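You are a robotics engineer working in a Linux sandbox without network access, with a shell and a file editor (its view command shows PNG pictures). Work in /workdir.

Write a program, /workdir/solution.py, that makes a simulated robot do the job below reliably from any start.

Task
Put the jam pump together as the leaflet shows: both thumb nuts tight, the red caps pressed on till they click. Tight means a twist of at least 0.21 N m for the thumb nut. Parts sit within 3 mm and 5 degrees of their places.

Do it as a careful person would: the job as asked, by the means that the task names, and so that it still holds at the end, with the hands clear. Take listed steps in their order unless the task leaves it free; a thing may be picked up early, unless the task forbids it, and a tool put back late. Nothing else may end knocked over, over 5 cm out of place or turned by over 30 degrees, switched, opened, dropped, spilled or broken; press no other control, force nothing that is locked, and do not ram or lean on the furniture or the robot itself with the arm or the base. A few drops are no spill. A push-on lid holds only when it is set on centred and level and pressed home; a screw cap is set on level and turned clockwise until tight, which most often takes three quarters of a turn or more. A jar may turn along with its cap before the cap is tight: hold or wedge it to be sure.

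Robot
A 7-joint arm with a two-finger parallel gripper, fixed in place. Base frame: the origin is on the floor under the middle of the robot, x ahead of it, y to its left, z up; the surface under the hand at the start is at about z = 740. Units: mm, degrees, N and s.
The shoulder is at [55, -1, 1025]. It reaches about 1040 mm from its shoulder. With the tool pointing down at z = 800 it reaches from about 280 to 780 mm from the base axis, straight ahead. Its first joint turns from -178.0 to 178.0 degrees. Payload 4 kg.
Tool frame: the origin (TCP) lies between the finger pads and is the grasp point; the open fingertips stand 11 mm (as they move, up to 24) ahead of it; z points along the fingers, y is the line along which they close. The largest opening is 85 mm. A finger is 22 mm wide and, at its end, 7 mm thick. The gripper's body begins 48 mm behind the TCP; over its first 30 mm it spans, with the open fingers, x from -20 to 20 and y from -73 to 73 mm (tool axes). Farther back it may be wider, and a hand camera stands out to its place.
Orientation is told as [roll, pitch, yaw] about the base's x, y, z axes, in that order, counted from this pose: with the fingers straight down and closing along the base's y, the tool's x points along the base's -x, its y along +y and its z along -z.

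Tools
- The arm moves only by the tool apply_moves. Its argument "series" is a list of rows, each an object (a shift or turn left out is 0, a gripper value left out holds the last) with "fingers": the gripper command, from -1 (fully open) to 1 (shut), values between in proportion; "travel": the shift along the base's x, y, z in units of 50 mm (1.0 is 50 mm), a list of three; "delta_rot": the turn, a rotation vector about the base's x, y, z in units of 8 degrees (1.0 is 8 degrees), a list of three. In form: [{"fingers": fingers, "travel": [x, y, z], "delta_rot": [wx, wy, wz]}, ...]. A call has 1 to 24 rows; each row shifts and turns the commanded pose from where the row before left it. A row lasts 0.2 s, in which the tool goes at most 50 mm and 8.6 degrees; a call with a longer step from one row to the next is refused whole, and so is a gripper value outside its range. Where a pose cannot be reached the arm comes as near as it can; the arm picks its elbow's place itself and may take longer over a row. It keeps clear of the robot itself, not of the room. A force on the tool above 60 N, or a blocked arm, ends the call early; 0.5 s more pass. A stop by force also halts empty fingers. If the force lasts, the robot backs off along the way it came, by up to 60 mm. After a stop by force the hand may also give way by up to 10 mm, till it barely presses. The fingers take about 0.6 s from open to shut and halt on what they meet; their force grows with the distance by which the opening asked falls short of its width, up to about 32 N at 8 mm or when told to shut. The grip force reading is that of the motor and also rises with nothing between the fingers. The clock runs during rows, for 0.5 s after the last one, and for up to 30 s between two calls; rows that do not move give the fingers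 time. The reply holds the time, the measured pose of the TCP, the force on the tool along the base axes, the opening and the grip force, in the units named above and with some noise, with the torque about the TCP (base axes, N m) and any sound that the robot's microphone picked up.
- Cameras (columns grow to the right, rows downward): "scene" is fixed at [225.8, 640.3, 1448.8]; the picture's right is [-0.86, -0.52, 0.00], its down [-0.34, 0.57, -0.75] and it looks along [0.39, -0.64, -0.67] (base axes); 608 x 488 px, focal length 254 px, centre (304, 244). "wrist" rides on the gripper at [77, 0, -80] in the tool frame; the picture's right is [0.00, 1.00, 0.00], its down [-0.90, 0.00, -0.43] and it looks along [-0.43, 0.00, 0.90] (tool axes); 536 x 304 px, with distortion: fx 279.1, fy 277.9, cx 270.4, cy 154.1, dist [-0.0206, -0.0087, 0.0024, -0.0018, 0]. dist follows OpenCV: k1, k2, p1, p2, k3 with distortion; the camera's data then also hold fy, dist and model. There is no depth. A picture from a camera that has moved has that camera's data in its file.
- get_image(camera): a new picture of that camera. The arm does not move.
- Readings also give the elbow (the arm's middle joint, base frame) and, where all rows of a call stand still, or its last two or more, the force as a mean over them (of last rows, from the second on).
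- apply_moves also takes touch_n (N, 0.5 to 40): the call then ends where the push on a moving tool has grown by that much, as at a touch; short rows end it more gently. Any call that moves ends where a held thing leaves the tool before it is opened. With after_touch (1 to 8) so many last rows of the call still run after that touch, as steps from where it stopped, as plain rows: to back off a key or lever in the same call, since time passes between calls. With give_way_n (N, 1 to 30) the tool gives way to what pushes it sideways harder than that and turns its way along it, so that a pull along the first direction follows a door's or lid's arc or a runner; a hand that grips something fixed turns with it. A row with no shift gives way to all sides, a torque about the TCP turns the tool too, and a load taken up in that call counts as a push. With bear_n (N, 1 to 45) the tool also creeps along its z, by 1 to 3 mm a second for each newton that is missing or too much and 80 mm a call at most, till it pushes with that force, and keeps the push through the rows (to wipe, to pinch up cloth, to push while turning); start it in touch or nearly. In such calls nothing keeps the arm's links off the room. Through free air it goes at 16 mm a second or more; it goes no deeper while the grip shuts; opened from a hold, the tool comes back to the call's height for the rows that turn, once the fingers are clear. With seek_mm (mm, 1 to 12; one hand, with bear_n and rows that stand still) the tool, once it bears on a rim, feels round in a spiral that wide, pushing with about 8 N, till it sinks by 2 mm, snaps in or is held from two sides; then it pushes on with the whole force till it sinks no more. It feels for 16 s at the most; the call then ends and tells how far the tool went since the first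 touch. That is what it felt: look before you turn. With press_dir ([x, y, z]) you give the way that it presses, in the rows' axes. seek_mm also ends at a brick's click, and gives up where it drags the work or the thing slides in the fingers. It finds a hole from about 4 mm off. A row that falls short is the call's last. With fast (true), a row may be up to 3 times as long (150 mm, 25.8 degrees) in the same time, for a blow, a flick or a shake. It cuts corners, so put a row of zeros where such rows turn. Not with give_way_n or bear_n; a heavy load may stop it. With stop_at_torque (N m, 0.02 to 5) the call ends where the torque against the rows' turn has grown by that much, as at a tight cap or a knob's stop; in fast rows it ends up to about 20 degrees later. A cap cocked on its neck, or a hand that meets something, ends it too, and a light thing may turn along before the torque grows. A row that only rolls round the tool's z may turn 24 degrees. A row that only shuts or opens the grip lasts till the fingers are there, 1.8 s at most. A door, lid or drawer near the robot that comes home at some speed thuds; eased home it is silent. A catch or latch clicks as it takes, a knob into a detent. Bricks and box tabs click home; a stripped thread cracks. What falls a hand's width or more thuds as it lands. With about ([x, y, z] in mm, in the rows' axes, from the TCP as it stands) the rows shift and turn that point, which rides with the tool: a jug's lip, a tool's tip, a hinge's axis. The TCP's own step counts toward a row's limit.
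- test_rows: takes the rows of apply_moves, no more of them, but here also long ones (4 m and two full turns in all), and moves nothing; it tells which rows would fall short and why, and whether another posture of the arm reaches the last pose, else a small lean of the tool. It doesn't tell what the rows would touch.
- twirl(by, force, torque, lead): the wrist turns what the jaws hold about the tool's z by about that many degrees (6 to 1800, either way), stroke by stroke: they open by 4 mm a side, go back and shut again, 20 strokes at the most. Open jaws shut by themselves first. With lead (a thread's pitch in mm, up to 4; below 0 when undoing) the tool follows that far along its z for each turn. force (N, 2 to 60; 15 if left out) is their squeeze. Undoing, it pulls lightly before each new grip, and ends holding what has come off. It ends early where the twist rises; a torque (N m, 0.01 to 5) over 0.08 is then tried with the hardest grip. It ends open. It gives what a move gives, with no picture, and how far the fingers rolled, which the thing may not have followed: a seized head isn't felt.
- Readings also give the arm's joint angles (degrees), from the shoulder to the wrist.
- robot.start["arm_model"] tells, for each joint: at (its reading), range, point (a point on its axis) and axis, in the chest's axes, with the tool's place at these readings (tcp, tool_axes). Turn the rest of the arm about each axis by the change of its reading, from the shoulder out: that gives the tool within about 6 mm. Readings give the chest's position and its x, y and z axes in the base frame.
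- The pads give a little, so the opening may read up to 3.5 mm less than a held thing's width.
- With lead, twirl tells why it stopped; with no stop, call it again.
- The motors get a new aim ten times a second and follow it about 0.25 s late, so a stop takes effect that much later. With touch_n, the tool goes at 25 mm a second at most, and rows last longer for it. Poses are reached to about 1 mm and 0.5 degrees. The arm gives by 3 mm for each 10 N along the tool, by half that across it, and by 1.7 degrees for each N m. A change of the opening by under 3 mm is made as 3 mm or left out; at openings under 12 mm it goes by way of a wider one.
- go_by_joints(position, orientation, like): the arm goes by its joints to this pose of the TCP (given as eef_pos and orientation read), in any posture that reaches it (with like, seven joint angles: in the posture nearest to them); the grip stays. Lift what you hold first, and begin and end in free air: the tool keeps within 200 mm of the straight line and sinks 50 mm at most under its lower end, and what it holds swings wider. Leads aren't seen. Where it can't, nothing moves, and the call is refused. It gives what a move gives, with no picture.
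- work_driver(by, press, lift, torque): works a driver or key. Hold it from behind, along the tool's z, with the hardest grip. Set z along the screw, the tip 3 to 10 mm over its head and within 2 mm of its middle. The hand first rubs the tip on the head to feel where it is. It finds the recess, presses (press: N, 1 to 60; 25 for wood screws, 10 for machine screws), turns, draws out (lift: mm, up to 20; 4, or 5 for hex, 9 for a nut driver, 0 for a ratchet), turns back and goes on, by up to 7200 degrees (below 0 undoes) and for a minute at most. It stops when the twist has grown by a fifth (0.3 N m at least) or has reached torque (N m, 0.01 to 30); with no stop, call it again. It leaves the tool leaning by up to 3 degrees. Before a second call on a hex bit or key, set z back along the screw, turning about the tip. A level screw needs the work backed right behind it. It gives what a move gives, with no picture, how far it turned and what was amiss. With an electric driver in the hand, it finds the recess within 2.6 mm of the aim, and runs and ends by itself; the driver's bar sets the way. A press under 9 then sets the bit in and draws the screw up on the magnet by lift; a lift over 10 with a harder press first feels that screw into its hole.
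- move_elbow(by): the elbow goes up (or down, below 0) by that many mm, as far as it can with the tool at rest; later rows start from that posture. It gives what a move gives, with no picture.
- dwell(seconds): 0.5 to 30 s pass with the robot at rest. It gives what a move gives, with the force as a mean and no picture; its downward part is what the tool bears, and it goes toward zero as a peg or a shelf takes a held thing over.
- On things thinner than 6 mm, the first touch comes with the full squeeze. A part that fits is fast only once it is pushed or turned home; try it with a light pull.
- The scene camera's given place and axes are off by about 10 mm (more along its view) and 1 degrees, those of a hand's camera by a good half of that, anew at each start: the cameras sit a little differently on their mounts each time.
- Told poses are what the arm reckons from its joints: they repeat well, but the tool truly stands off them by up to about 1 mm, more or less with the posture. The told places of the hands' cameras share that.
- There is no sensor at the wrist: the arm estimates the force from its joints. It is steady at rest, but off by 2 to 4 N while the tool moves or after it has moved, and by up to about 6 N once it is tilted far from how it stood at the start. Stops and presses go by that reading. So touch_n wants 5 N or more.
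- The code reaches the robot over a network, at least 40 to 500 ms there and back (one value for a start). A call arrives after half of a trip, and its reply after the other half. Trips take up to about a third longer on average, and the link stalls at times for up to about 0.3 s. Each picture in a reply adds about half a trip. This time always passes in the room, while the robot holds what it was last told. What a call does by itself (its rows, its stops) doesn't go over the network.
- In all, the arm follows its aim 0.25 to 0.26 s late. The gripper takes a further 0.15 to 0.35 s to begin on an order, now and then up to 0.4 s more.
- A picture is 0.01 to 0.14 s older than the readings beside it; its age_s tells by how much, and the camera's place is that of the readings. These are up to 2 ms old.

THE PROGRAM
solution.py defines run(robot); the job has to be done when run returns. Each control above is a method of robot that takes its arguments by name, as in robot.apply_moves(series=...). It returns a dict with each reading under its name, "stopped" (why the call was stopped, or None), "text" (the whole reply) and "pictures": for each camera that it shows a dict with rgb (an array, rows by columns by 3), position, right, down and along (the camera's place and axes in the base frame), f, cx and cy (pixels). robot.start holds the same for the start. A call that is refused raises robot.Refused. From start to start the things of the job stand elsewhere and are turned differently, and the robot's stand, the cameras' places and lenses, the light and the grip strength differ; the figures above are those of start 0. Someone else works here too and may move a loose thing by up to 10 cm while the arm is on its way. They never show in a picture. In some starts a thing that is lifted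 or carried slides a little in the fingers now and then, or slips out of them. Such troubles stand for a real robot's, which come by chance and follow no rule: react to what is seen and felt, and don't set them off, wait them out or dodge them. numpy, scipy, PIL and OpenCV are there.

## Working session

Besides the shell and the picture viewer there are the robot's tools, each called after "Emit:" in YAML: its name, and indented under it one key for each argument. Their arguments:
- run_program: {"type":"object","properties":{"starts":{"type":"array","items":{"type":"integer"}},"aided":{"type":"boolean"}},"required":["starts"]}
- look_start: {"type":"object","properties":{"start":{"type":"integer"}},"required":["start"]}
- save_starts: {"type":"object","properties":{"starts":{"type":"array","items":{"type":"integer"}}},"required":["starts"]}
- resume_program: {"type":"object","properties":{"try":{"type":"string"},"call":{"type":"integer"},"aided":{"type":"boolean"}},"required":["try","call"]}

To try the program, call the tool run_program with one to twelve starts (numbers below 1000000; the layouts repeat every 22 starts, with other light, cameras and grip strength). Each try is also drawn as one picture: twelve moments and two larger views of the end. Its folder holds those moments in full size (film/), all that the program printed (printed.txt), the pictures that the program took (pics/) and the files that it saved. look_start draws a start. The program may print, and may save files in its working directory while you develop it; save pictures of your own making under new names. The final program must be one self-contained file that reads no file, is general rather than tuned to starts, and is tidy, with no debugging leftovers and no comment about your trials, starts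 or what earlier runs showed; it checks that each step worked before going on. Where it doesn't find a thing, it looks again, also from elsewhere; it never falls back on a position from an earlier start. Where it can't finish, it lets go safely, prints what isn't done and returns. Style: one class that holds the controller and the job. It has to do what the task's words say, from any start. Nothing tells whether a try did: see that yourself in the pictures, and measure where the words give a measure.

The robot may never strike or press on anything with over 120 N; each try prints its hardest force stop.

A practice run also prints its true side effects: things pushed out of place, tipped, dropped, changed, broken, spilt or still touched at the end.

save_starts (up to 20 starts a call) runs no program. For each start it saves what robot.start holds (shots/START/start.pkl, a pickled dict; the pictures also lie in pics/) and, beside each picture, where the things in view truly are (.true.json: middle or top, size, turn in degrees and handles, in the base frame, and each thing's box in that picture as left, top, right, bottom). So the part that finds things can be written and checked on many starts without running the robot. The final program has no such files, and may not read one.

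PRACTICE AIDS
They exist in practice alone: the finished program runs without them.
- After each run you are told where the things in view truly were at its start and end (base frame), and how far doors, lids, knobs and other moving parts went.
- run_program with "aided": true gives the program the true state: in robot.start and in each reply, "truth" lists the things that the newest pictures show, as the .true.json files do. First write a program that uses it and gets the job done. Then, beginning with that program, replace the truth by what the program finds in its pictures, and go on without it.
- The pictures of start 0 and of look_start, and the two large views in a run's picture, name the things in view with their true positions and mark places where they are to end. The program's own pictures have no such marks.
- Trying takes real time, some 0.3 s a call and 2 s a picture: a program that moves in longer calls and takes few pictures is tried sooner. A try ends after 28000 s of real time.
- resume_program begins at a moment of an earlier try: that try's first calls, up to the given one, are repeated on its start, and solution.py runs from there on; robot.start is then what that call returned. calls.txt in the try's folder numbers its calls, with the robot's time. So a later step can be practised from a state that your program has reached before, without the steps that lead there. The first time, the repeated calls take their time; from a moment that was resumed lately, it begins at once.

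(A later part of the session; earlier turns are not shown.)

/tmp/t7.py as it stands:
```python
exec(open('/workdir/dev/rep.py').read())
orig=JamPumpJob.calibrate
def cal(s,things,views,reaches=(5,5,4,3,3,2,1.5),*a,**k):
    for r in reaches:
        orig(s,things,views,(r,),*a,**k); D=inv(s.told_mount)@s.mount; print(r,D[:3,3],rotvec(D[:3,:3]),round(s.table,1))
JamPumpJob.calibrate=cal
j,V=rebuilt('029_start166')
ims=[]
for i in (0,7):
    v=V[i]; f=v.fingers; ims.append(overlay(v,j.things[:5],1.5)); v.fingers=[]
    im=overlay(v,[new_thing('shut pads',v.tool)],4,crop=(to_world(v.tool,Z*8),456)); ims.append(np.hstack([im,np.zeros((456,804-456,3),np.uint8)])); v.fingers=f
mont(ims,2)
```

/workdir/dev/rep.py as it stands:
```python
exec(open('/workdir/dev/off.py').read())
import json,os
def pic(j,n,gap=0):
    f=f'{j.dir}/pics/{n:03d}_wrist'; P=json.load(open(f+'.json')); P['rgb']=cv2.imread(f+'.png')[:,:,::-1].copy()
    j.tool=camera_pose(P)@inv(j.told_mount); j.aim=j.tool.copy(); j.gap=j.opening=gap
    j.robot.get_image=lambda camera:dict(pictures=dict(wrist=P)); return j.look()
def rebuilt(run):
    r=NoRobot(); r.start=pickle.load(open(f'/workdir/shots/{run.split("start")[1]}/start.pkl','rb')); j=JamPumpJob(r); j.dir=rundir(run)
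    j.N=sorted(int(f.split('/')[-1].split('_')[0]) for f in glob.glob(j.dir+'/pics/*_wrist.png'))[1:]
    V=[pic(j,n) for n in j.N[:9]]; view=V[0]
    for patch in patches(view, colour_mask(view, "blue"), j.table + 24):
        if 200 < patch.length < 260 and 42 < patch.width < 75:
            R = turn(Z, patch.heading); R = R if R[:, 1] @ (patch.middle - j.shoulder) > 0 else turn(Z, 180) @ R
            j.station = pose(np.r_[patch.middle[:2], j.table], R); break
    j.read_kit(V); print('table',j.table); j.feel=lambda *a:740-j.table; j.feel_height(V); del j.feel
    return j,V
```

```bash
cd /workdir; cat src/30_image.py
```

```text
# ---------------------------------------------------------------- things and pictures

def new_thing(kind, T, shape=None):
    """A solid at the pose T. While it is held, grip is its pose in the tool frame; fitted is the task it has met."""
    shape = shape or SHAPES[kind]
    height = max(p.z1 for p in shape)
    return SimpleNamespace(kind=kind, T=T, shape=shape, height=height, radius=bounding_radius(shape),
                           span=np.hypot(height, 2 * max(p.hx for p in shape)), quality=0.0, level=True,
                           fitted=None, lost=False, tries=0, grip=None)


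def is_loose(thing):
    return thing.kind in CLEARLY and not thing.fitted and not thing.lost


def expect_at(part, slot):
    """Takes a part to have come down in its place; a nut stays on top of its thread."""
    part.T = shifted(slot, Z * THREAD * (part.kind == "thumb nut"))
    part.level, part.lost, part.tries = True, False, 0
    return part


def sag_of(part):
    """The extra room that a long part is given below it, since it may slide far down in the fingers."""
    return max(part.height / 4 - 8, 0)


def middle_of(thing):
    return to_world(thing.T, Z * thing.height / 2)


def bottom_of(part):
    return to_world(part.T, hull_of(part.kind))[:, 2].min()


def top_of(thing):
    return thing.T[2, 3] + max(thing.T[2, 2], 0) * thing.height + norm(thing.T[2, :2]) * thing.radius


def camera_pose(picture):
    axes = np.column_stack([picture["right"], picture["down"], picture["along"]])
    return pose(picture["position"], Rotation.from_matrix(axes).as_matrix())


def new_view(picture, T):
    """A picture freed of its distortion, with the camera's pose T."""
    f, c = np.array([picture["f"], picture.get("fy", picture["f"])]), np.array([picture["cx"], picture["cy"]])
    rgb = np.asarray(picture["rgb"], np.float32)
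    if "dist" in picture:
        K = np.array([[f[0], 0, c[0]], [0, f[1], c[1]], [0, 0, 1]])
        maps = cv2.initUndistortRectifyMap(K, np.array(picture["dist"]), None, K, rgb.shape[1::-1], cv2.CV_32FC1)
        rgb = np.clip(cv2.remap(rgb, *maps, cv2.INTER_CUBIC, borderMode=cv2.BORDER_REPLICATE), 0, 255)
    return SimpleNamespace(rgb=rgb, T=T, f=f, c=c, size=np.array(rgb.shape[1::-1]), tool=None, fingers=[], cache={})


def project(view, points):
    q = to_local(view.T, points)
    return q[..., :2] / np.maximum(q[..., 2:], 1.0) * view.f + view.c


def rays_of(view, pixels):
    flat = (np.asarray(pixels, float) - view.c) / view.f
    return unit(np.concatenate([flat, np.ones(flat.shape[:-1] + (1,))], -1) @ view.T[:3, :3].T)


def on_level(view, pixels, z):
    """Where the rays through pixels meet the level z."""
    rays, eye = rays_of(view, pixels), view.T[:3, 3]
    return eye + rays * (z - eye[2]) / np.minimum(rays[..., 2:], -0.05)


def colour_mask(view, colour):
    """Where a picture that is balanced on the table has this colour."""
    if colour not in view.cache:
        rgb = cv2.GaussianBlur(view.rgb, (0, 0), 0.7) + 4
        chroma = -np.diff(np.log(rgb), axis=2)
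        if colour == "black":
            mask = (rgb.mean(2) < 0.5 * np.percentile(rgb, 65)) & (norm(chroma, axis=2) < 0.27)
        else:
            hue, spread = HUES[colour]
            mask = (np.abs(wrap(heading(chroma) - hue)) < spread) & (norm(chroma, axis=2) > 0.24)
        view.cache[colour] = mask.astype(np.uint8)
    return view.cache[colour]


def table_balance(rgb):
    """Gains that turn the table, which fills most of the picture, into a middle grey."""
    pixels = np.asarray(rgb, np.float32).reshape(-1, 3)
    low, high = np.percentile(pixels.sum(1), (45, 90))
    return 150 / np.maximum(np.median(pixels[(pixels.sum(1) >= low) & (pixels.sum(1) <= high)], 0), 1)


def patches(view, mask, z, least=12):
    """For each patch of a mask, seen as lying on the level z: its middle, length, width, heading and area."""
    found = []
    for contour in cv2.findContours(mask, cv2.RETR_EXTERNAL, cv2.CHAIN_APPROX_NONE)[0]:
        if cv2.contourArea(contour) >= least:
            flat = on_level(view, contour[:, 0], z)[:, :2].astype(np.float32)
            middle, (a, b), way = cv2.minAreaRect(flat)
            found.append(SimpleNamespace(middle=np.r_[middle, z], length=max(a, b), width=min(a, b),
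                                         heading=way + 90 * (b > a), area=cv2.contourArea(flat)))
    return found


def grown(image, pixels):
    return cv2.dilate(image, cv2.getStructuringElement(cv2.MORPH_ELLIPSE, (2 * pixels + 1,) * 2))


def thin_edges(view):
    """The picture's edges, one pixel wide, as cosine and sine of twice the angle of their normals."""
    if "edges" not in view.cache:
        tone = np.log(cv2.GaussianBlur(view.rgb, (0, 0), 0.8) + 25)
        gx, gy = cv2.Scharr(tone, -1, 1, 0) / 32, cv2.Scharr(tone, -1, 0, 1) / 32
        doubled = np.dstack([(gx * gx - gy * gy).sum(2), 2 * (gx * gy).sum(2)])
        strength, way = np.sqrt(norm(doubled, axis=2)), np.radians(heading(doubled)) / 2
        rows, columns = np.indices(strength.shape, np.float32)
        beside = [cv2.remap(strength, columns + s * np.cos(way), rows + s * np.sin(way), cv2.INTER_LINEAR)
                  for s in (-1, 1, -3, 3)]
        relief = strength - np.minimum(beside[2], beside[3]) - np.median(strength)
        weight = np.clip((relief - 0.006) / 0.025, 0, 1) * (strength >= np.maximum(beside[0], beside[1]))
        view.cache["edges"] = (unit(doubled) * weight[..., None]).astype(np.float32)
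    return view.cache["edges"]


def spread_edges(edges, blur):
    field = cv2.GaussianBlur(edges, (0, 0), blur) * np.float32(2.7 * blur)
    return field / np.maximum(norm(field, axis=2, keepdims=True), 1)


def render(view, things, table):
    """For each pixel: its ray, how far it gets, and the index of the thing that it meets (-1: the table)."""
    eye, rays = view.T[:3, 3], rays_of(view, np.dstack(np.meshgrid(*map(np.arange, view.size))))
    depth = (table - eye[2]) / np.minimum(rays[..., 2], -0.05)
    owner = np.full(depth.shape, -1)
    for index, thing in enumerate(things):
        for p in thing.shape:
            corners = product((p.x - p.hx, p.x + p.hx), (p.y - (p.hy or p.hx), p.y + (p.hy or p.hx)), (p.z0, p.z1))
            pixels = project(view, to_world(thing.T, list(corners)))
            (left, top), (right, bottom) = np.clip([pixels.min(0), pixels.max(0) + 2], 0, view.size).astype(int)
            window = np.s_[top:bottom, left:right]
            hit = cast([p], to_local(thing.T, eye), rays[window].reshape(-1, 3) @ thing.T[:3, :3])
            hit = hit.reshape(depth[window].shape)
            owner[window][hit < depth[window]] = index
            depth[window] = np.minimum(depth[window], hit)
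    return rays, depth, owner


def own_edges(view, thing, step):
    """The edges that a thing does not hide itself: points, pixels, outward normals, kinds and weights."""
    eye = to_local(thing.T, view.T[:3, 3])
    edges = outline(thing.shape, eye, step)
    sight = edges[:, :3] - eye
    edges = edges[cast(thing.shape, eye, unit(sight)) > norm(sight, axis=1) - 0.8]
    points = to_world(thing.T, edges[:, :3])
    pixels = project(view, points)
    along, outward = (project(view, points + 0.1 * edges[:, k:k + 3] @ thing.T[:3, :3].T) - pixels for k in (3, 6))
    normals = unit(along)[:, ::-1] * (1, -1)
    normals[(normals * outward).sum(1) < 0] *= -1
    kinds, lengths = edges[:, 9].astype(int), norm(along, axis=1) * to_local(view.T, points)[:, 2] / (0.1 * view.f[0])
    return points, pixels, normals, kinds, EDGE_WEIGHTS[kinds] * np.clip(1.1 * lengths, 0, 1.2)


def unhidden(eye, points, things):
    """Which points none of the things hides from the eye."""
    rays, distance, seen = unit(points - eye), norm(points - eye, axis=1), np.ones(len(points), bool)
    for thing in things:
        near = seen & (norm(np.cross(thing.T[:3, 3] - eye, rays), axis=1) < thing.radius)
        if near.any():
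            seen[near] = cast(thing.shape, to_local(thing.T, eye), rays[near] @ thing.T[:3, :3]) > distance[near] - 3
    return seen


def in_sight(view, points, others):
    """Which points lie in the picture and are not hidden by other things."""
    pixels = project(view, points)
    return ((pixels > 4) & (pixels < view.size - 5)).all(1) & unhidden(view.T[:3, 3], points, others)


def match_edges(view, thing, others, reach):
    """Looks, up to reach pixels to both sides of each visible edge of a thing, for the edge in the picture.

    Gives the points, their offsets and weights, and by how many pixels a shift of a point moves its edge.
    """
    step = 3 * norm(view.T[:3, 3] - middle_of(thing)) / view.f[0]
    edges = own_edges(view, thing, step)
    hiding = [] if thing.kind == "shut pads" else [other for other in (*view.fingers, *others) if other is not thing]
    seen = in_sight(view, edges[0], hiding)
    points, pixels, normals, kinds, weights = (column[seen] for column in edges)
    if not seen.any():
        return points, np.zeros(0), np.zeros(0), points
    across = np.arange(-reach - 1.5, reach + 1.6, 0.5)
    lines = (pixels[:, None] + across[:, None] * normals[:, None]).astype(np.float32)
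    along = (normals[:, None, ::-1] * (1, -1)).astype(np.float32)
    profile = sum(cv2.remap(view.rgb, lines + s * along, None, cv2.INTER_CUBIC, borderMode=cv2.BORDER_REPLICATE)
                  for s in (-1, 0, 1)) / 3
    rise, across = profile[:, 4:] - profile[:, :-4], across[3:-3]
    slope = norm(rise, axis=2)
    if thing.kind == "cylinder":
        slope[(rise.sum(2) > 0) & np.isin(kinds, (RIM, MOUTH))[:, None]] = 0  # its end is a bright ring
    if thing.kind == "seat plate" and reach > 5:
        slope[rise[..., 0] - rise[..., 2] < 15] = 0  # the blue ends there
    peaks = slope[:, 1:-1] * (slope[:, 1:-1] >= slope[:, 2:]) * (slope[:, 1:-1] > slope[:, :-2])
    best = (np.sqrt(peaks) * np.exp(-0.5 * (across / reach) ** 2)).argmax(1)
    before, peak, after = (slope[np.arange(len(best)), best + k] for k in range(3))
    weights *= np.clip((peak - 8) / 30, 0, 1) * (peaks.max(1) > 0)
    offsets = (across[best] + 0.25 * (before - after) / np.minimum(before - 2 * peak + after, -1e-3)) * (weights > 0)
    q, scaled = to_local(view.T, points), normals * view.f
    gains = np.c_[scaled, -(scaled * q[:, :2]).sum(1) / q[:, 2]] / q[:, 2:] @ view.T[:3, :3].T
    return points, offsets, weights / (1 + (offsets / (0.35 * reach)) ** 2), gains


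def freedom(shifts=(), turns=()):
    """Ways in which a fit may move a thing: vectors as long as the likely shift (mm) or turn (degrees)."""
    return np.array([np.r_[s, 0, 0, 0] for s in shifts] + [np.r_[0, 0, 0, np.radians(t)] for t in turns]).T


ON_LEVEL = freedom((20 * X, 20 * Y), (10 * Z,))
FREE = freedom(20 * np.eye(3), 20 * np.eye(3))


def fit(thing, views, others, ways, reaches=(4, 2.5, 1.5, 1.5), pivot=None):
    """Moves a thing, in the given ways about a pivot, until its edges lie on those in the pictures."""
    frame = pose(middle_of(thing) if pivot is None else pivot)
    start, amounts = inv(frame) @ thing.T, np.zeros(ways.shape[1])
    for reach in reaches:
        centre = frame[:3, 3] + (ways @ amounts)[:3]
        stiffness, pull = np.eye(len(amounts)), -amounts
        for view in views:
            points, offsets, weights, gains = match_edges(view, thing, others, reach)
            J = np.c_[gains, np.cross(points - centre, gains)] @ ways
            stiffness, pull = stiffness + J.T @ (J * weights[:, None]), pull + J.T @ (weights * offsets)
        amounts = amounts + np.linalg.solve(stiffness, pull)
        thing.T = nudged(frame, ways @ amounts) @ start


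def evidence(view, kind, known, table):
    """What a picture says about where a thing of this kind may be, once the known things are taken out."""
    rays, depth, owner = render(view, [*known, *view.fingers], table)
    eye = view.T[:3, 3]
    explained = np.isin(owner, [len(known)] + [i for i, t in enumerate(known) if t.kind in (kind, *OFF_LIMITS)])
    explained = explained.astype(np.uint8)
    coloured = colour_mask(view, COLOURS[kind]) * (1 - grown(explained, 2)) if kind in COLOURS else None
    for thing in known if coloured is None else ():
        points, pixels, *_ = own_edges(view, thing, 1.5 * norm(eye - middle_of(thing)) / view.f[0])
        columns, rows = np.clip(np.round(pixels), 0, view.size - 1).astype(int).T
        seen = grown(depth, 1)[rows, columns] > norm(points - eye, axis=1) - 4
        explained[rows[seen], columns[seen]] = 1
    likely = np.ones_like(explained) if coloured is None else grown(coloured, 3)
    edges = thin_edges(view) * (likely * (1 - 0.8 * grown(explained, 1)))[..., None].astype(np.float32)
    cue = norm(edges, axis=2) > 0.7 if coloured is None else grown(1 - coloured, 2) == 0
    depth[[0, -1]], depth[:, [0, -1]] = 0, 0
    cue &= depth > 0
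    return SimpleNamespace(view=view, depth=depth, doubt=0.6 - 0.35 * likely, cues=eye + rays[cue] * depth[cue, None],
                           rough=spread_edges(edges, 2.0), sharp=spread_edges(edges, 0.9))


def pixels_of(e, points, shifts):
    """For shifted points: their rows and columns in the picture of some evidence, and whether they show there."""
    view = e.view
    q = to_local(view.T, points).astype(np.float32) + (shifts @ view.T[:3, :3]).astype(np.float32)[:, None]
    at = tuple(np.clip(q[..., k] / np.maximum(q[..., 2], 1) * view.f[k] + view.c[k] + 0.5, 0, view.size[k] - 1)
               .astype(int) for k in (1, 0))
    return at, e.depth[at] > np.sqrt(np.einsum("ijk,ijk->ij", q, q)) - 5


def dark_mouth(thing, e, shifts):
    """For each shift of a thing: how clearly its bore, if the camera looks into it, is darker than its end."""
    radius, ends = BORES.get(thing.kind, (0, ()))
    for z in ends:
        facing = unit(to_local(thing.T, e.view.T[:3, 3]) - Z * z)[2] * (1 if z else -1)
        if facing > 0.15:
            (bore, _), (end, seen) = (pixels_of(e, to_world(thing.T, RING * r + Z * z), shifts)
                                      for r in (0.85 * radius - 1.5, radius + 2))
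            contrast = np.log((e.view.rgb[end].sum(2) + 30) / (e.view.rgb[bore].sum(2) + 30))
            return ((np.clip(contrast / 0.4, -1, 1) - 0.5) * seen).mean(1) * min(2.5 * facing, 1)
    return 0


def support(thing, evidences, shifts=np.zeros((1, 3)), sharp=True):
    """For each shift of a thing: how well the pictures bear out its edges; clutter gives about 0."""
    step = max(thing.radius / (25 if sharp else 12), 2 if sharp else 3)
    score, shown = np.zeros((2, len(shifts)))
    for e in evidences:
        points, _, normals, _, weights = own_edges(e.view, thing, step)
        at, seen = pixels_of(e, points, shifts)
        doubled = np.c_[normals[:, 0] ** 2 - normals[:, 1] ** 2, 2 * normals[:, 0] * normals[:, 1]]
        agreement = np.einsum("ijk,jk->ij", (e.sharp if sharp else e.rough)[at], doubled)
        score += ((agreement - e.doubt[at]) * seen) @ weights * step / (3.5 * thing.span)
        score += 0.22 * dark_mouth(thing, e, shifts)
        shown += seen.mean(1)
    return (score - 0.08) / (shown + 0.4)


def is_round(thing):
    return thing.shape[0].hy is None


def attitudes(kind):
    """The ways in which a part can stand, lie and lean, as three lists."""
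    def around(tilts, step, span=360, axis=Y):
        return [turn(Z, way) @ turn(axis, tilt) for tilt in tilts for way in np.arange(0, span, step)]

    if SHAPES[kind][0].hy is not None:
        step = 360 / SHAPES[kind][0].hx
        return around([0], step, 180), around([90], step, 180, X), around((5, 11, 20), step)
    if kind == "cylinder":
        return around([0], 360), around([90], 10, 180), around((14, 30, 45, 60, 75), 15)
    if kind == "piston":
        return around([0], 360), around([96], 8), around((8, 18, 30, 45, 60, 80, 110), 10)
    return around([0], 360), around([180], 360) + around([90], 20), around((22, 45, 68, 112, 135, 158), 30)


def crowds(points, radius, most):
    """The middles of the groups of points that cover most ground."""
    points = points[np.unique(np.round(points[:, :2] / 3), axis=0, return_index=True)[1]]
    middles = []
    while len(points) and len(middles) < most:
        counts = KDTree(points[:, :2]).query_ball_point(points[::3, :2], 0.8 * radius, return_length=True)
        if counts.max() < 5:
            break
        near = norm(points[:, :2] - points[3 * counts.argmax(), :2], axis=1) < radius
        middles.append(points[near].mean(0))
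        points = points[~near]
    return middles


def overlap(part, other):
    """Whether two fits of the same kind are so close that they must be one part."""
    return distance_to(part.shape, to_local(part.T, np.r_[middle_of(other)[:2], middle_of(part)[2]])) < 6


def nearest(evidences, place, reach=20):
    """The few pictures that show a place best."""
    points = place + grid(reach, 0.7 * reach)
    showing = [e for e in evidences if in_sight(e.view, points, e.view.fingers).mean() > 0.4]
    return sorted(showing, key=lambda e: norm(e.view.T[:3, 3] - place))[:4]


def guesses(kind, turns, place, reach, evidences, under):
    """For each turn: where, within reach of a place, a part that rests on the relief is borne out best."""
    evidences = nearest(evidences, place, reach)
    shifts = grid(reach, norm(evidences[0].view.T[:3, 3] - place) / 90) if evidences else None
    for R in turns if evidences else ():
        part = new_thing(kind, pose(R=R))
        part.T[:3, 3] = place - middle_of(part)
        hull = to_world(part.T, hull_of(kind))
        hull = hull[hull[:, 2] < place[2] + part.height / 4]
        hull -= 2.5 * unit((hull - place) * (1, 1, 0))
        resting = shifts + (under(hull, shifts) - hull[:, 2]).max(1, keepdims=True) * Z
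        quality = support(part, evidences, resting, sharp=False)
        part.T, part.quality = shifted(part.T, resting[quality.argmax()]), quality.max()
        yield part


def refined(guess, evidences, known, floors):
    """A guess fitted freely, and fitted as resting level on each floor, which gets the benefit of the doubt."""
    evidences = nearest(evidences, middle_of(guess))
    bottom = bottom_of(guess)
    lifts = {0} | {round(floor - bottom, 1) for floor in floors if abs(floor - bottom) < 10} if floors else set()
    for lift in (None, *lifts):
        part = new_thing(guess.kind, shifted(guess.T, Z * (lift or 0)))
        part.level = lift is not None
        fit(part, [e.view for e in evidences], known, ON_LEVEL if part.level else FREE)
        part.quality = support(part, evidences)[0] + 0.06 * part.level
        yield part


def rocked(part):
    """Copies of a part, each tipped a little about its middle to another side."""
    pivot = pose(Z * part.height / 2)
    return [new_thing(part.kind, part.T @ pivot @ pose(R=turn(axis, 5)) @ inv(pivot)) for axis in RING[::2]]


def hanging(part, evidences):
    """Guesses for a part that has caught at another height than was thought; a plate may also hang askew."""
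    tilts, spins, sideways = ([0], [0], [0]) if is_round(part) else (range(-n, n + 1, 3) for n in (12, 6, 9))
    rises = np.arange(-0.1 * part.span, 0.4 * part.span, 2)
    shifts = np.array(list(product(rises, sideways))) @ (Z, part.T[:3, 1])
    for tilt, spin in product(tilts, spins):
        guess = new_thing(part.kind, part.T @ pose(R=turn(Z, spin) @ turn(Y, tilt)))
        quality = support(guess, evidences, shifts, sharp=False)
        guess.T, guess.quality = shifted(guess.T, shifts[quality.argmax()]), quality.max()
        yield guess
```

```bash
cd /workdir; cat src/60_handle.py; cat dev/off.py
```

```text
    # ------------------------------------------------------------ planning a grasp

    def strain(self, poses, gap):
        """How awkward each tool pose is for the arm: infinite where it is out of reach or in the table."""
        flat, spheres = poses.reshape(-1, 4, 4), hand_spheres(gap)
        costs = np.full(len(flat), np.inf)
        usable = flat[:, 2, 2] < 0.1
        lowest = (flat[usable, 2, :3] @ spheres[:, :3].T - spheres[:, 3]).min(1) + flat[usable, 2, 3]
        usable[usable] = lowest > self.table + 1.2
        for shift in (np.eye(4), pose(-Z * 40)):
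            if usable.any():
                usable[usable] = self.reachable(flat[usable] @ shift)
        if usable.any():
            q = np.abs(self.posture(flat[usable])[0])
            limits = np.maximum([35 - q[:, 3], q[:, 4] - 80, q[:, 5] - 105, 25 - q[:, 5], q[:, 6] - 135], 0).sum(0)
            camera_low = np.maximum(-flat[usable, 2, 0] - 0.4, 0)
            costs[usable] = 0.04 * angle(flat[usable, :3, 2], -Z) + 0.08 * limits + 3 * camera_low
        return costs.reshape(poses.shape[:-2])

    def crowding(self, poses, costs, part, opening, rise):
        """The costs of tool poses, raised by how near the hand gets to things as it comes, grips and rises."""
        width, room, rise = width_of(part.kind), np.where(np.isfinite(costs), 60.0, 0.0), rise + sag_of(part)
        for gap, back, up in ((width, 0, 0), (opening, 0, 0), (opening, 18, 0), (opening, 40, 0),
                              (width, 0, rise / 2), (width, 0, rise)):
            free = room > 0.7
            if free.any():
                moved = pose(Z * up) @ poses[free] @ pose(-Z * back)
                room[free] = np.minimum(room[free], self.hand_room(moved, gap, (part,))) * self.reachable(moved)
        return np.where(room > 0.7, costs + 0.6 * np.maximum(4.5 - room, 0) ** 2, np.inf)

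    def plan(self, part, goals, drops, entry):
        """The best grasp that takes a part to one of the goals, or to one of the drops above it; None if none does."""
        (grips, taken, spans, costs), width = grips_of(part.kind), width_of(part.kind)
        costs = costs + np.random.default_rng(part.tries).random(len(costs)) * min(2 * part.tries, 6)
        ends, drops = np.vstack([pose(Z * drop) @ goals for drop in drops]), np.repeat(drops, len(goals))
        takes, leaves = part.T @ symmetries_of(part.kind) @ taken[:, None], ends @ grips[:, None]
        take_costs, leave_costs = self.strain(takes, width), self.strain(leaves, width) + 0.5 * (drops - drops.min())
        bounds = costs + take_costs.min(1) + leave_costs.min(1)
        best, least = None, np.inf
        for i in np.argsort(bounds)[:600]:
            if bounds[i] >= least - 1:
                break
            leaving = self.crowding(leaves[i], leave_costs[i], part, width + 9, entry + 14)
            if costs[i] + take_costs[i].min() + leaving.min() >= least - 1:
                continue
            taking = self.crowding(takes[i], take_costs[i], part, spans[i] + 9, 25) + 0.2 * self.effort(takes[i])
            if spans[i] > width + 3:
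                taking[self.part_room(part, pose(Z * 5) @ takes[i] @ inv(grips[i])) < 0] = np.inf
            a = taking.argmin()
            roll = self.posture(leaves[i])[0][:, 6] - self.posture(takes[i])[0][a, 6]
            b = (leaving + np.abs(roll) / 200).argmin()
            if costs[i] + taking[a] + leaving[b] < least:
                least = costs[i] + taking[a] + leaving[b]
                best = SimpleNamespace(grasp=takes[i, a], span=spans[i], grip=inv(grips[i]), drop=drops[b],
                                       goal=shifted(ends[b], -Z * drops[b]), cost=least)
        return best

    def free_spots(self, part):
        """Two places on the table, well within reach, that have room for a part and the hand."""
        spots = to_world(self.station, list(product(range(-330, 391, 20), range(-310, -29, 20), [0])))
        room = self.clearance(spots + Z * 3, part.span / 2 + 25, (part,), table=False)
        costs = (0.03 * norm(spots - middle_of(part), axis=1) - room
                 + 0.2 * np.abs(norm((spots - self.shoulder)[:, :2], axis=1) - 480))
        first = spots[costs.argmin()]
        return first, spots[np.argmin(costs + 100 * (norm(spots - first, axis=1) < 120))]

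    def spare_poses(self, part, tilt):
        """Poses in which a part, tilted by so many degrees, rests on free spots of the table."""
        ways, poses = (90, -90) if tilt % 180 else (0,) if is_round(part) else (90, 45, 135), []
        for spot, way in product(self.free_spots(part), ways):
            there = new_thing(part.kind, pose(R=turn(Z, heading(spot - self.shoulder) + way) @ turn(Y, tilt)))
            there.T[:3, 3] = spot - np.r_[middle_of(there)[:2], bottom_of(there)]
            poses += list(there.T @ spins_of(part.kind)[::12 if tilt % 180 else 1])
        return np.array(poses)

    def plan_detour(self, part):
        """A grasp that sets a part on a free spot of the table, as nearly upright as one grasp allows."""
        for tilt in (0, 90, 180) if is_round(part) else (0,):
            plan = self.plan(part, self.spare_poses(part, tilt), (0,), 0)
            if plan:
                return plan
        return None

    # ------------------------------------------------------------ handling

    def sighted(self, part):
        """Looks whether a part is still under the hand. Gives the small shift with which it shows from here."""
        shifts = grid(4, 0.5)
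        quality = support(part, [evidence(self.look(), part.kind, self.all_but(part), self.table)], shifts)
        quality -= 0.03 * norm(shifts, axis=1)
        if quality.max() < 0.02 - 0.07 * part.tries:
            raise RuntimeError("the part is no longer where it was")
        return shifts[quality.argmax()]

    def pick(self, part, plan):
        width = width_of(part.kind)
        way_in = [plan.grasp @ pose(-Z * back) for back in (40, 18, 0)]
        self.opening = opening = max((min(plan.span + extra, WIDEST) for extra in (20, 14, 9)),
                                     key=lambda gap: min(self.hand_room(way_in, gap, (part,)).min(), 3))
        part.tries += 1
        self.travel(way_in[0])
        shift = self.sighted(part)
        if norm(shift) > 0.8:
            plan.grasp = shifted(plan.grasp, shift)
            self.move(shifted(self.aim, shift))
        if self.advance(plan.grasp[:3, 2] * 40) > 2.5:
            self.back_off()
            raise RuntimeError("the fingers met something on their way in")
        self.settle(plan.grasp, Z * fingertip(width), mm=0.8)
        self.set_opening(0)
        if not width - 4 < self.gap < width + 2.5:
            self.set_opening(opening)
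            self.back_off()
            raise RuntimeError("the fingers did not close on the part")
        pivot, closing = self.pad_point(), self.tool[:3, 1]
        part.T = pose(pivot, turn_between(plan.grasp[:3, 1], closing)) @ pose(-pivot) @ plan.grasp @ plan.grip
        part.grip = inv(self.tool) @ shifted(part.T, closing * (closing @ (pivot - part.T[:3, 3])))
        end_on = part.kind == "rod cap" and abs(part.T[2, 2]) < 0.5
        swing = 2 * (part.span > 100 and not part.level)
        self.measure_grip(part, self.look(), along=0.25 if end_on else 2, down=0, swing=swing)
        self.held = part
        self.lift(part)

    def lift(self, part):
        """Raises the held part a little; one that is on the pump is levelled and drawn up until it is clear."""
        part.T = self.tool @ part.grip
        goals, pivot = [shifted(self.aim, Z * (25 + sag_of(part)))], pose(self.pad_point())
        if self.on_pump(part):
            goal = pose(Z * 25) @ pivot @ pose(R=turn_between(part.T[:3, 2] * part.T[2, 2], Z)) @ inv(pivot) @ self.aim
            higher = np.array([shifted(goal, Z * up) for up in range(0, 101, 10)])
            clear = higher[(self.part_room(part, higher @ part.grip) > 3).argmax()]
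            goals = [goal, shifted(clear, Z * sag_of(part))]
        for goal in goals:
            if self.ease(goal, push=18) > 12:
                self.let_go()
                raise RuntimeError("the part is stuck")

    def pad_point(self):
        """About where the pads hold a part."""
        return to_world(self.tool, Z * (fingertip(self.gap) - 6))

    def measure_grip(self, part, view, along, down, swing):
        """Finds how a part sits between the pads, given about how far it may have slid and swung there."""
        closing, pivot, before = self.tool[:3, 1], self.pad_point(), self.tool @ part.grip
        level = unit(np.cross(closing, Z))
        seen = evidence(view, part.kind, [], self.table)
        seen.doubt -= seen.doubt.min()
        slides = np.mgrid[-4 * along:4 * along + 0.1:0.5, :3.5 * down + 0.1:0.5].reshape(2, -1).T
        off_pads = distance_to([gripped(part.kind)], to_local(before, pivot - slides @ (level, -Z)))
        slides = slides[off_pads <= max(11, off_pads.min())]
        shifts, doubts = slides @ (level, -Z), np.abs(slides) @ (0.02 / along, 0.05 / max(down, 1) ** 2)
        found = []
        for degrees in np.arange(-4 * swing, 4 * swing + 0.1, 2):
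            part.T = pose(pivot, turn(closing, degrees)) @ pose(-pivot) @ before
            quality = support(part, [seen], shifts, sharp=False) - doubts - 0.01 * abs(degrees)
            found.append((quality.max(), shifted(part.T, shifts[quality.argmax()])))
        part.T = max(found, key=lambda pair: pair[0])[1]
        ways = freedom((level * along / 4, closing * 0.3, Z * down / 6), (closing * swing * part.span / 500,))
        fit(part, [view], [], ways, (4, 3, 3, 2, 1.5), pivot)
        part.grip = inv(self.tool) @ part.T

    def look_at_grip(self, part):
        """Takes a picture and finds from it how the part is held by now."""
        view = self.look()
        self.measure_grip(part, view, along=0.5, down=max(part.height / 14, 2.5), swing=5 * (part.span > 100))
        return view

    def carry(self, part, goal):
        """Takes the held part to a pose in free air, or over it, and looks at how it is held there."""
        self.travel(shifted(goal, Z * sag_of(part)) @ inv(part.grip))
        return self.look_at_grip(part)

    def let_go(self):
        part, self.held = self.held, None
        part.T = self.tool @ part.grip
        self.set_opening(self.gap + 9)
        self.back_off()

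    def set_down(self, part, goal):
        self.carry(part, shifted(goal, Z * 25))
        self.move(shifted(goal, Z * 20) @ inv(part.grip))
        self.advance(-Z * 21, push=5, mm=3)
        self.let_go()
        part.level = False

    def drags(self, part):
        """Ways to draw a part over the table, the best first: where to press on it, and its motion step by step.
        They lead to more room and toward the robot; a plate or bar may be swung by one end to point that way.
        """
        def merit(drag):
            poses = drag[1][1::3] @ part.T
            room = self.part_room(part, pose(Z) @ poses, table=False)
            gain = inward @ (poses[-1] - part.T)[:3, 3] / 3 + 50 * abs(inward @ poses[-1][:3, 0])
            return np.minimum(room, 15).sum() + 20 * min(room.min(), 0) + gain

        top = np.r_[middle_of(part)[:2], to_world(part.T, hull_of(part.kind))[:, 2].max()]
        inward, shares = unit((self.shoulder - top) * (1, 1, 0)), np.arange(1, 12) / 11
        drags = [(top, [pose(way * 35 * k) for k in shares]) for way in RING]
        for end, degrees in () if is_round(part) else product((1, -1), (30, -30)):
            arm = part.T[:3, 0] * (end, end, 0) * (part.span / 2 - 12)
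            drags.append((top + arm, [pose(top - arm, turn(Z, degrees * k)) @ pose(arm - top) for k in shares]))
        return sorted(drags, key=merit, reverse=True)

    def drag_out(self, part):
        """Sets the shut fingertips on a part that cannot be gripped and draws it to where it can be."""
        part.tries += 1
        leans = np.array([pose(R=turn(np.cross(Z, side), lean) @ turn(Z, spin) @ FINGERS_DOWN)
                          for side in RING for lean in range(0, 61, 10) for spin in range(0, 360, 15)])
        for spot, motion in self.drags(part)[:5]:
            poses = pose(spot) @ leans @ pose(-Z * fingertip(0))
            room = np.min([self.hand_room(T @ poses, 0, (part,)) for T in (pose(Z * 2), pose(Z * 15), motion[-1])], 0)
            costs = (self.strain(poses, 0) + self.strain(motion[-1] @ poses, 0)) / 2 + 8 * np.abs(poses[:, 2, 0])
            costs = np.where(room < 0, np.inf, costs - 2 * np.minimum(room, 4))
            if costs.min() < np.inf:
                break
        else:
            raise RuntimeError("the part cannot be reached where it is")
        self.opening = 0
        above = shifted(poses[costs.argmin()], Z * 15)
        self.travel(above @ pose(-Z * 40))
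        self.advance(above[:3, 2] * 40)
        self.advance(-Z * 26, push=5, mm=2)
        self.move(shifted(self.aim, -Z * 1.5))
        self.follow(motion @ self.aim, touch_n=15)
        self.back_off()
        part.T, part.level = motion[6] @ part.T, False

    def move_aside(self, part):
        """Takes a part to a free spot. Where a loose neighbour leaves no room for the fingers, that goes first."""
        plan = self.plan_detour(part)
        hull = to_world(part.T, hull_of(part.kind))
        for other in self.all_but(part):
            if not plan and is_loose(other) and distance_to(other.shape, to_local(other.T, hull)).min() < 35:
                other.lost = not self.inspect(other)
                plan = self.plan_detour(part)
                if not plan and not other.lost:
                    plan = self.plan_detour(other)
                    part = other if plan else part
        if plan:
            self.pick(part, plan)
            self.set_down(part, plan.goal)
            part.tries -= 1
        else:
            self.drag_out(part)

    def put_away(self):
        """Sets whatever the hand holds down on a free spot, as nearly upright as the way it is held allows."""
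        part = self.held
        part.T = self.tool @ part.grip
        for tilt in (0, 90, 180, 20, 45, 135) if is_round(part) else (0, 10, -10, 25, -25):
            goals = self.spare_poses(part, tilt)
            poses = goals @ inv(part.grip)
            costs = self.crowding(poses, self.strain(poses, self.gap), part, self.gap + 9, 25)
            if costs.min() < np.inf:
                return self.set_down(part, goals[np.argmin(costs + 0.2 * self.effort(poses))])
        raise RuntimeError("the part cannot be set down")
# offline helpers: load saved pictures into a job without robot
import glob,pickle,sys,time,re
exec(''.join(open(f).read() for f in sorted(glob.glob('/workdir/src/*.py'))))
np.set_printoptions(suppress=True,precision=2,linewidth=200)
class NoRobot:
    class Refused(Exception): pass
def rundir(n): return glob.glob(f'/workdir/runs/00[89]_start{n}')[0] if isinstance(n,int) else '/workdir/runs/'+n
def job_for(n):
    r=NoRobot(); r.start=pickle.load(open(rundir(n)+'/start.pkl','rb')); j=JamPumpJob(r); j.dir=rundir(n); return j
def getview(j,i,state=False):
    d=pickle.load(open(f'{j.dir}/p{i:03d}.pkl','rb'))
    if state:
        for k,v in d['state'].items(): setattr(j,k,v)
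        for t in j.things: t.shape=[Prism(*p) for p in t.shape]; vars(t).update({**vars(new_thing("mat",None)),**vars(t)})
    j.robot.get_image=lambda camera:dict(pictures=dict(wrist=d)); j.note(d['reply']); v=j.look(); v.truth=d['truth']; return v
def overlay(v,things,sc=2,step=3,col=(255,0,255),crop=None):
    im=cv2.resize(np.clip(v.rgb,0,255).astype(np.uint8)[:,:,::-1],None,fx=sc,fy=sc,interpolation=cv2.INTER_CUBIC).copy()
    for th in things:
        P,px,*_=own_edges(v,th,step*norm(v.T[:3,3]-middle_of(th))/280)
        for p in px[in_sight(v,P,v.fingers+[o for o in things if o is not th])]: cv2.circle(im,tuple(int(round(x)) for x in (p+.5)*sc-.5),1 if sc>1.9 else 0,col,-1)
    if crop is not None:
        c=(project(v,crop[0])*sc).astype(int); im=cv2.getRectSubPix(im,(crop[1],crop[1]),(float(c[0]),float(c[1])))
    return im
def mont(ims,cols,out='/tmp/a.png'):
    ims=list(ims)
    while len(ims)%cols: ims.append(ims[0]*0)
    cv2.imwrite(out,np.vstack([np.hstack(ims[i:i+cols]) for i in range(0,len(ims),cols)]))
def label(im,t): cv2.putText(im,str(t),(3,14),0,0.5,(0,255,255),1); return im
TRUE={}
for l in open('/workdir/dev/list.txt'):
    if l.startswith('=='): cur=TRUE.setdefault(int(l.split()[1]),[])
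    else:
        m=re.match(r'\s+([a-z ]+) (\[.*?\]) (\[.*?\]) (\S+) (\S+)',l)
        if m: cur.append((m[1],np.array(eval(m[2])),float(m[4]),float(m[5])))
def kit(n):
    j=job_for(n)
    for k,v in pickle.load(open('/tmp/kit.pkl','rb'))[n].items(): setattr(j,k,v)
    for t in j.things: t.shape=[Prism(*p) for p in t.shape]; vars(t).update({**vars(new_thing("mat",None)),**vars(t)})
    return j,[getview(j,i) for i in range(9)]
TRUE=pickle.load(open('/workdir/dev/true.pkl','rb'))
def others(j,V):
    j.things+=j.search('clamp plate',V,1,list(j.things),to_world([t for t in j.things if t.kind=='rest'][0].T,(0,44,19)),20)[:1]
    j.things+=[new_thing('piston',j.rack.T@pose((x,66,6))) for x in CUPS]
    for kind,cnt in (('yoke bar',1),('check valve',3),('rod cap',3),('thumb nut',2)): j.things+=j.search(kind,V,cnt,list(j.things))[:cnt]
def full(n):
    j,V=kit(n); j.things=pickle.load(open(f'/tmp/things{n}.pkl','rb'))
    for t in j.things: t.shape=[Prism(*p) for p in t.shape]; vars(t).update({**vars(new_thing("mat",None)),**vars(t)})
    j.body=j.of_kind('body')[0]; return j,V
def fences(j):
    L=j.of_kind('leaflet')
    if L: j.things=[t for t in j.things if t.kind not in('leaflet','next station')]+[new_thing("leaflet stand", L[0].T), new_thing("next station", j.station)]
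def events(run,pat):
    for l in open(rundir(run)+'/log.txt'):
        m=re.match(r'\[\d+ \d+s p(\d+)\] '+pat+r'.*?\[(.*?)\]',l)
        if m: yield int(m[1]),np.array(m[2].split(),float),l
def fmt(t): return f"{t.kind[:7]} {middle_of(t)} ax{angle(t.T[:3,2],Z):.1f} h{heading(t.T[:3,0]):.1f} q{t.quality:.2f}{'L' if t.level else 'f'}"
```

```bash
cd /workdir; cat src/00_head.py; ls runs | tail -30
```

```text
"""Puts the jam pump together in the order of its leaflet.

The hand camera is calibrated on the kit itself. Every thing is a small solid model whose edges are
fitted to the pictures; grasps and paths are planned against these models. Units: mm, degrees, N.
"""
from collections import namedtuple
from functools import cache
from itertools import product
from types import SimpleNamespace

import cv2
import numpy as np
from numpy.linalg import inv, norm
from scipy.spatial import KDTree
from scipy.spatial.transform import Rotation

X, Y, Z = np.eye(3)
RING = np.array([(np.cos(a), np.sin(a), 0) for a in np.arange(12) * np.pi / 6])
FINGERS_DOWN = np.diag([-1.0, 1.0, -1.0])
WIDEST = 85.0
TIME_LIMIT = 6000

# A shape is a list of prisms along its z; hy is None for a round one; holes are (x, y, radius).
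Prism = namedtuple("Prism", "x y z0 z1 hx hy holes")
RIM, FAR_RIM, MOUTH, FAR_MOUTH, FLANK = range(5)
EDGE_WEIGHTS = np.array([1.0, 0.7, 1.4, 0.3, 0.7])


def box(length, width, z0, z1, x=0.0, y=0.0, holes=()):
    return Prism(x, y, z0, z1, length / 2, width / 2, tuple((at, 0.0, d / 2) for at, d in holes))


def rod(diameter, z0, z1, x=0.0, y=0.0, bore=0.0):
    return Prism(x, y, z0, z1, diameter / 2, None, ((x, y, bore / 2),) if bore else ())


PORTS, STUDS, CUPS = (-50, 0, 50), (-98, 98), (-60, 0, 60)
CUP_ROW, BOARD = 66, 6
THREAD, PITCH, TIGHT = 7.5, 1.25, 0.21
SHAPES = {
    "body": [box(268, 80, 0, BOARD), box(228, 56, BOARD, 46, holes=[(x, 12.5) for x in PORTS])]
            + [rod(7.8, 46, 140, x) for x in STUDS] + [rod(11, BOARD, 9, x, y) for x in (-124, 124) for y in (-31, 31)]
            + [box(d, 12, 24 - d / 2, 24 + d / 2, x, y) for x in PORTS for d, y in ((14, -34), (9.5, -45))],
    "rack": [box(176, 200, 0, BOARD)] + [rod(38, BOARD, 21.5, x, CUP_ROW, 29.8) for x in CUPS]
            + [rod(21, BOARD, 24, x, -68, 12.2) for x in CUPS] + [rod(25, BOARD, 23, x, -2) for x in CUPS],
    "mat": [box(150, 200, 0, BOARD)],
    "rest": [box(10, 160, 0, 14, x) for x in (-75, 75)] + [box(140, 24, 0, 4)],
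    "shut pads": [box(22, 11.4, -13.2, 20.8)],
    "leaflet": [box(421, 298, -2, 0, y=149)],
    "leaflet stand": [box(423, 298, -140, 0, y=149)],
    "next station": [box(400, 300, 0, 300, -680, 270), box(400, 90, 0, 55, -650, 95), box(320, 380, 0, 1, -680, -50)],
    "wall": [box(100, 1100, 0, 900, 585, -50)],
    "seat plate": [box(227.7, 51.7, 0, 10, holes=[(x, 37.5) for x in PORTS] + [(x, 9.5) for x in STUDS])],
    "clamp plate": [box(228, 48, 0, 10, holes=[(x, 13.5) for x in PORTS] + [(x, 9.4) for x in STUDS])],
    "yoke bar": [box(128, 24, 0, 12, holes=[(x, 9.4) for x in PORTS])],
    "check valve": [rod(10.4, 0, 15.8), rod(22.4, 15.8, 27.7)],
    "cylinder": [rod(35.5, 0, 69, bore=27.8)],
    "piston": [rod(26.2, 0, 17.6), rod(11.3, 19, 91), rod(7.3, 91, 111.8), rod(5.2, 111.8, 112.5), rod(26.2, 18, 19),
               rod(26.3, 7, 8.4), rod(26.3, 14.3, 15.7)],
    "thumb nut": [rod(17, 0, 7, bore=8.3), rod(29.4, 7, 20, bore=8.3)],
    "rod cap": [rod(17.9, 0.3, 16.1), rod(8.2, 0, 1), rod(17.9, 8.6, 9.2)],
}
# Bores that show dark: their radius and the heights at which they are open.
BORES = {"cylinder": (14, (0, 69)), "rod cap": (4.1, (0,))}
OFF_LIMITS = ("leaflet stand", "next station", "wall")
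COLOURS = {"seat plate": "blue", "check valve": "orange", "thumb nut": "brass", "yoke bar": "black",
           "rod cap": "red", "rack": "green", "mat": "green", "rest": "green"}
# How well the pictures bear out the edges of a part that is seen clearly.
CLEARLY = {"seat plate": 0.2, "check valve": 0.16, "cylinder": 0.13, "piston": 0.08, "clamp plate": 0.18,
           "thumb nut": 0.16, "yoke bar": 0.2, "rod cap": 0.16}
HUES = {"red": (-13, 17), "orange": (28, 24), "brass": (83, 27), "green": (168, 23), "blue": (220, 20)}

# One step of the leaflet: where along the body the parts go and how high they end, how far they slide in,
# how far above their places they may be let go, from how much higher still they sink home by themselves,
# the thing that shows where those places are, and how far above them the studs and rods get thicker.
Step = namedtuple("Step", "kind places z entry drops sinks guide ledges", defaults=[()])
STEPS = (Step("seat plate", (0,), 46, 94, (1, 3), 14, "body", (94, 80)),
         Step("check valve", PORTS, 30, 16, (7, 9, 10.5), 4, "body"),
         Step("cylinder", PORTS, 46, 12, (1,), 4.7, "seat plate"),
         Step("piston", PORTS, 58, 58, (1, 8), 20, "cylinder"),
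         Step("clamp plate", (0,), 116, 55, (1,), 6.5, "body", (33, 24, 10)),
         Step("thumb nut", STUDS, 126, 14, (8,), 4, "body"),
         Step("yoke bar", (0,), 150, 21, (1,), 6, "clamp plate"),
         Step("rod cap", PORTS, 162, 9, (2,), 4, "yoke bar"))
TASKS = [(step, x) for step in STEPS for x in step.places]
# Where the camera stands over the station (across, away) and how far the hand tilts to see all of it.
OVERVIEWS = ((280, 0, 27), (260, -210, 17), (0, -230, 15), (-260, -210, 17), (-280, 20, 27))
# Corners (across, away) of where the kit is laid out, and of the table over which a part can roll from there.
KIT_AREA, TABLE_AREA = ((-440, -425), (470, 250)), ((-520, -425), (545, 250))
026_start154
026_start155
027_start125
027_start129
027_start151
027_start155
028_start156
028_start157
028_start158
028_start159
028_start160
028_start161
028_start162
028_start163
028_start172
028_start173
028_start176
028_start177
029_start164
029_start165
029_start166
029_start167
029_start168
029_start169
029_start170
029_start171
029_start174
029_start175
029_start194
029_start199
```

```bash
cd /workdir; time python3 /tmp/t7.py; ls runs | grep -E '^02[2356]_' | tr '\n' ' '; ls shots | tr '\n' ' '
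```

```text
26 [-5.25  6.11 -2.55] [ 1.    0.53 -0.09] 740.9
18 [-5.28  7.37 -3.41] [ 1.1   0.53 -0.17] 741.8
12 [-5.29  7.25 -3.38] [ 1.09  0.53 -0.17] 741.6
8 [-5.26  7.06 -3.3 ] [ 1.07  0.53 -0.17] 741.4
6 [-5.24  6.91 -3.23] [ 1.05  0.53 -0.17] 741.2
4 [-5.23  6.89 -3.18] [ 1.05  0.52 -0.17] 741.1
3 [-5.2   6.87 -3.16] [ 1.04  0.52 -0.17] 741.0
2 [-5.19  6.91 -3.17] [ 1.04  0.52 -0.17] 741.0
5 [-5.51  6.59 -3.13] [ 1.    0.51 -0.2 ] 740.9
5 [-6.41  5.97 -2.84] [ 0.97  0.59 -0.2 ] 740.4
4 [-7.03  5.5  -2.58] [ 0.95  0.66 -0.2 ] 740.0
3 [-7.29  5.25 -2.4 ] [ 0.93  0.7  -0.2 ] 739.7
3 [-7.52  4.78 -2.1 ] [ 0.9   0.73 -0.2 ] 739.2
2 [-7.61  4.48 -1.97] [ 0.88  0.75 -0.21] 739.0
1.5 [-7.65  4.22 -1.92] [ 0.86  0.76 -0.21] 738.8
table 738.8023133992443
2 [-7.72  4.07 -2.21] [ 0.83  0.77 -0.2 ] 740.0
1.5 [-7.74  3.97 -2.37] [ 0.82  0.78 -0.2 ] 740.0
1.5 [-7.76  3.91 -2.48] [ 0.81  0.79 -0.2 ] 740.0
022_start100 022_start101 022_start102 022_start103 022_start104 022_start105 022_start106 022_start107 022_start108 022_start109 022_start110 022_start111 023_start112 023_start113 023_start114 023_start115 023_start116 023_start117 023_start118 023_start119 023_start120 023_start121 023_start132 023_start133 025_start122 025_start123 025_start124 025_start125 025_start126 025_start127 025_start128 025_start129 025_start130 025_start131 025_start135 025_start142 026_start134 026_start136 026_start137 026_start138 026_start139 026_start140 026_start141 026_start143 026_start150 026_start151 026_start154 026_start155 0 1 10 11 12 13 14 15 16 166 167 17 171 175 18 19 2 20 21 22 23 3 4 44 45 5 6 7 8 9 
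real	0m12.312s
user	0m16.334s
sys	0m0.312s
```

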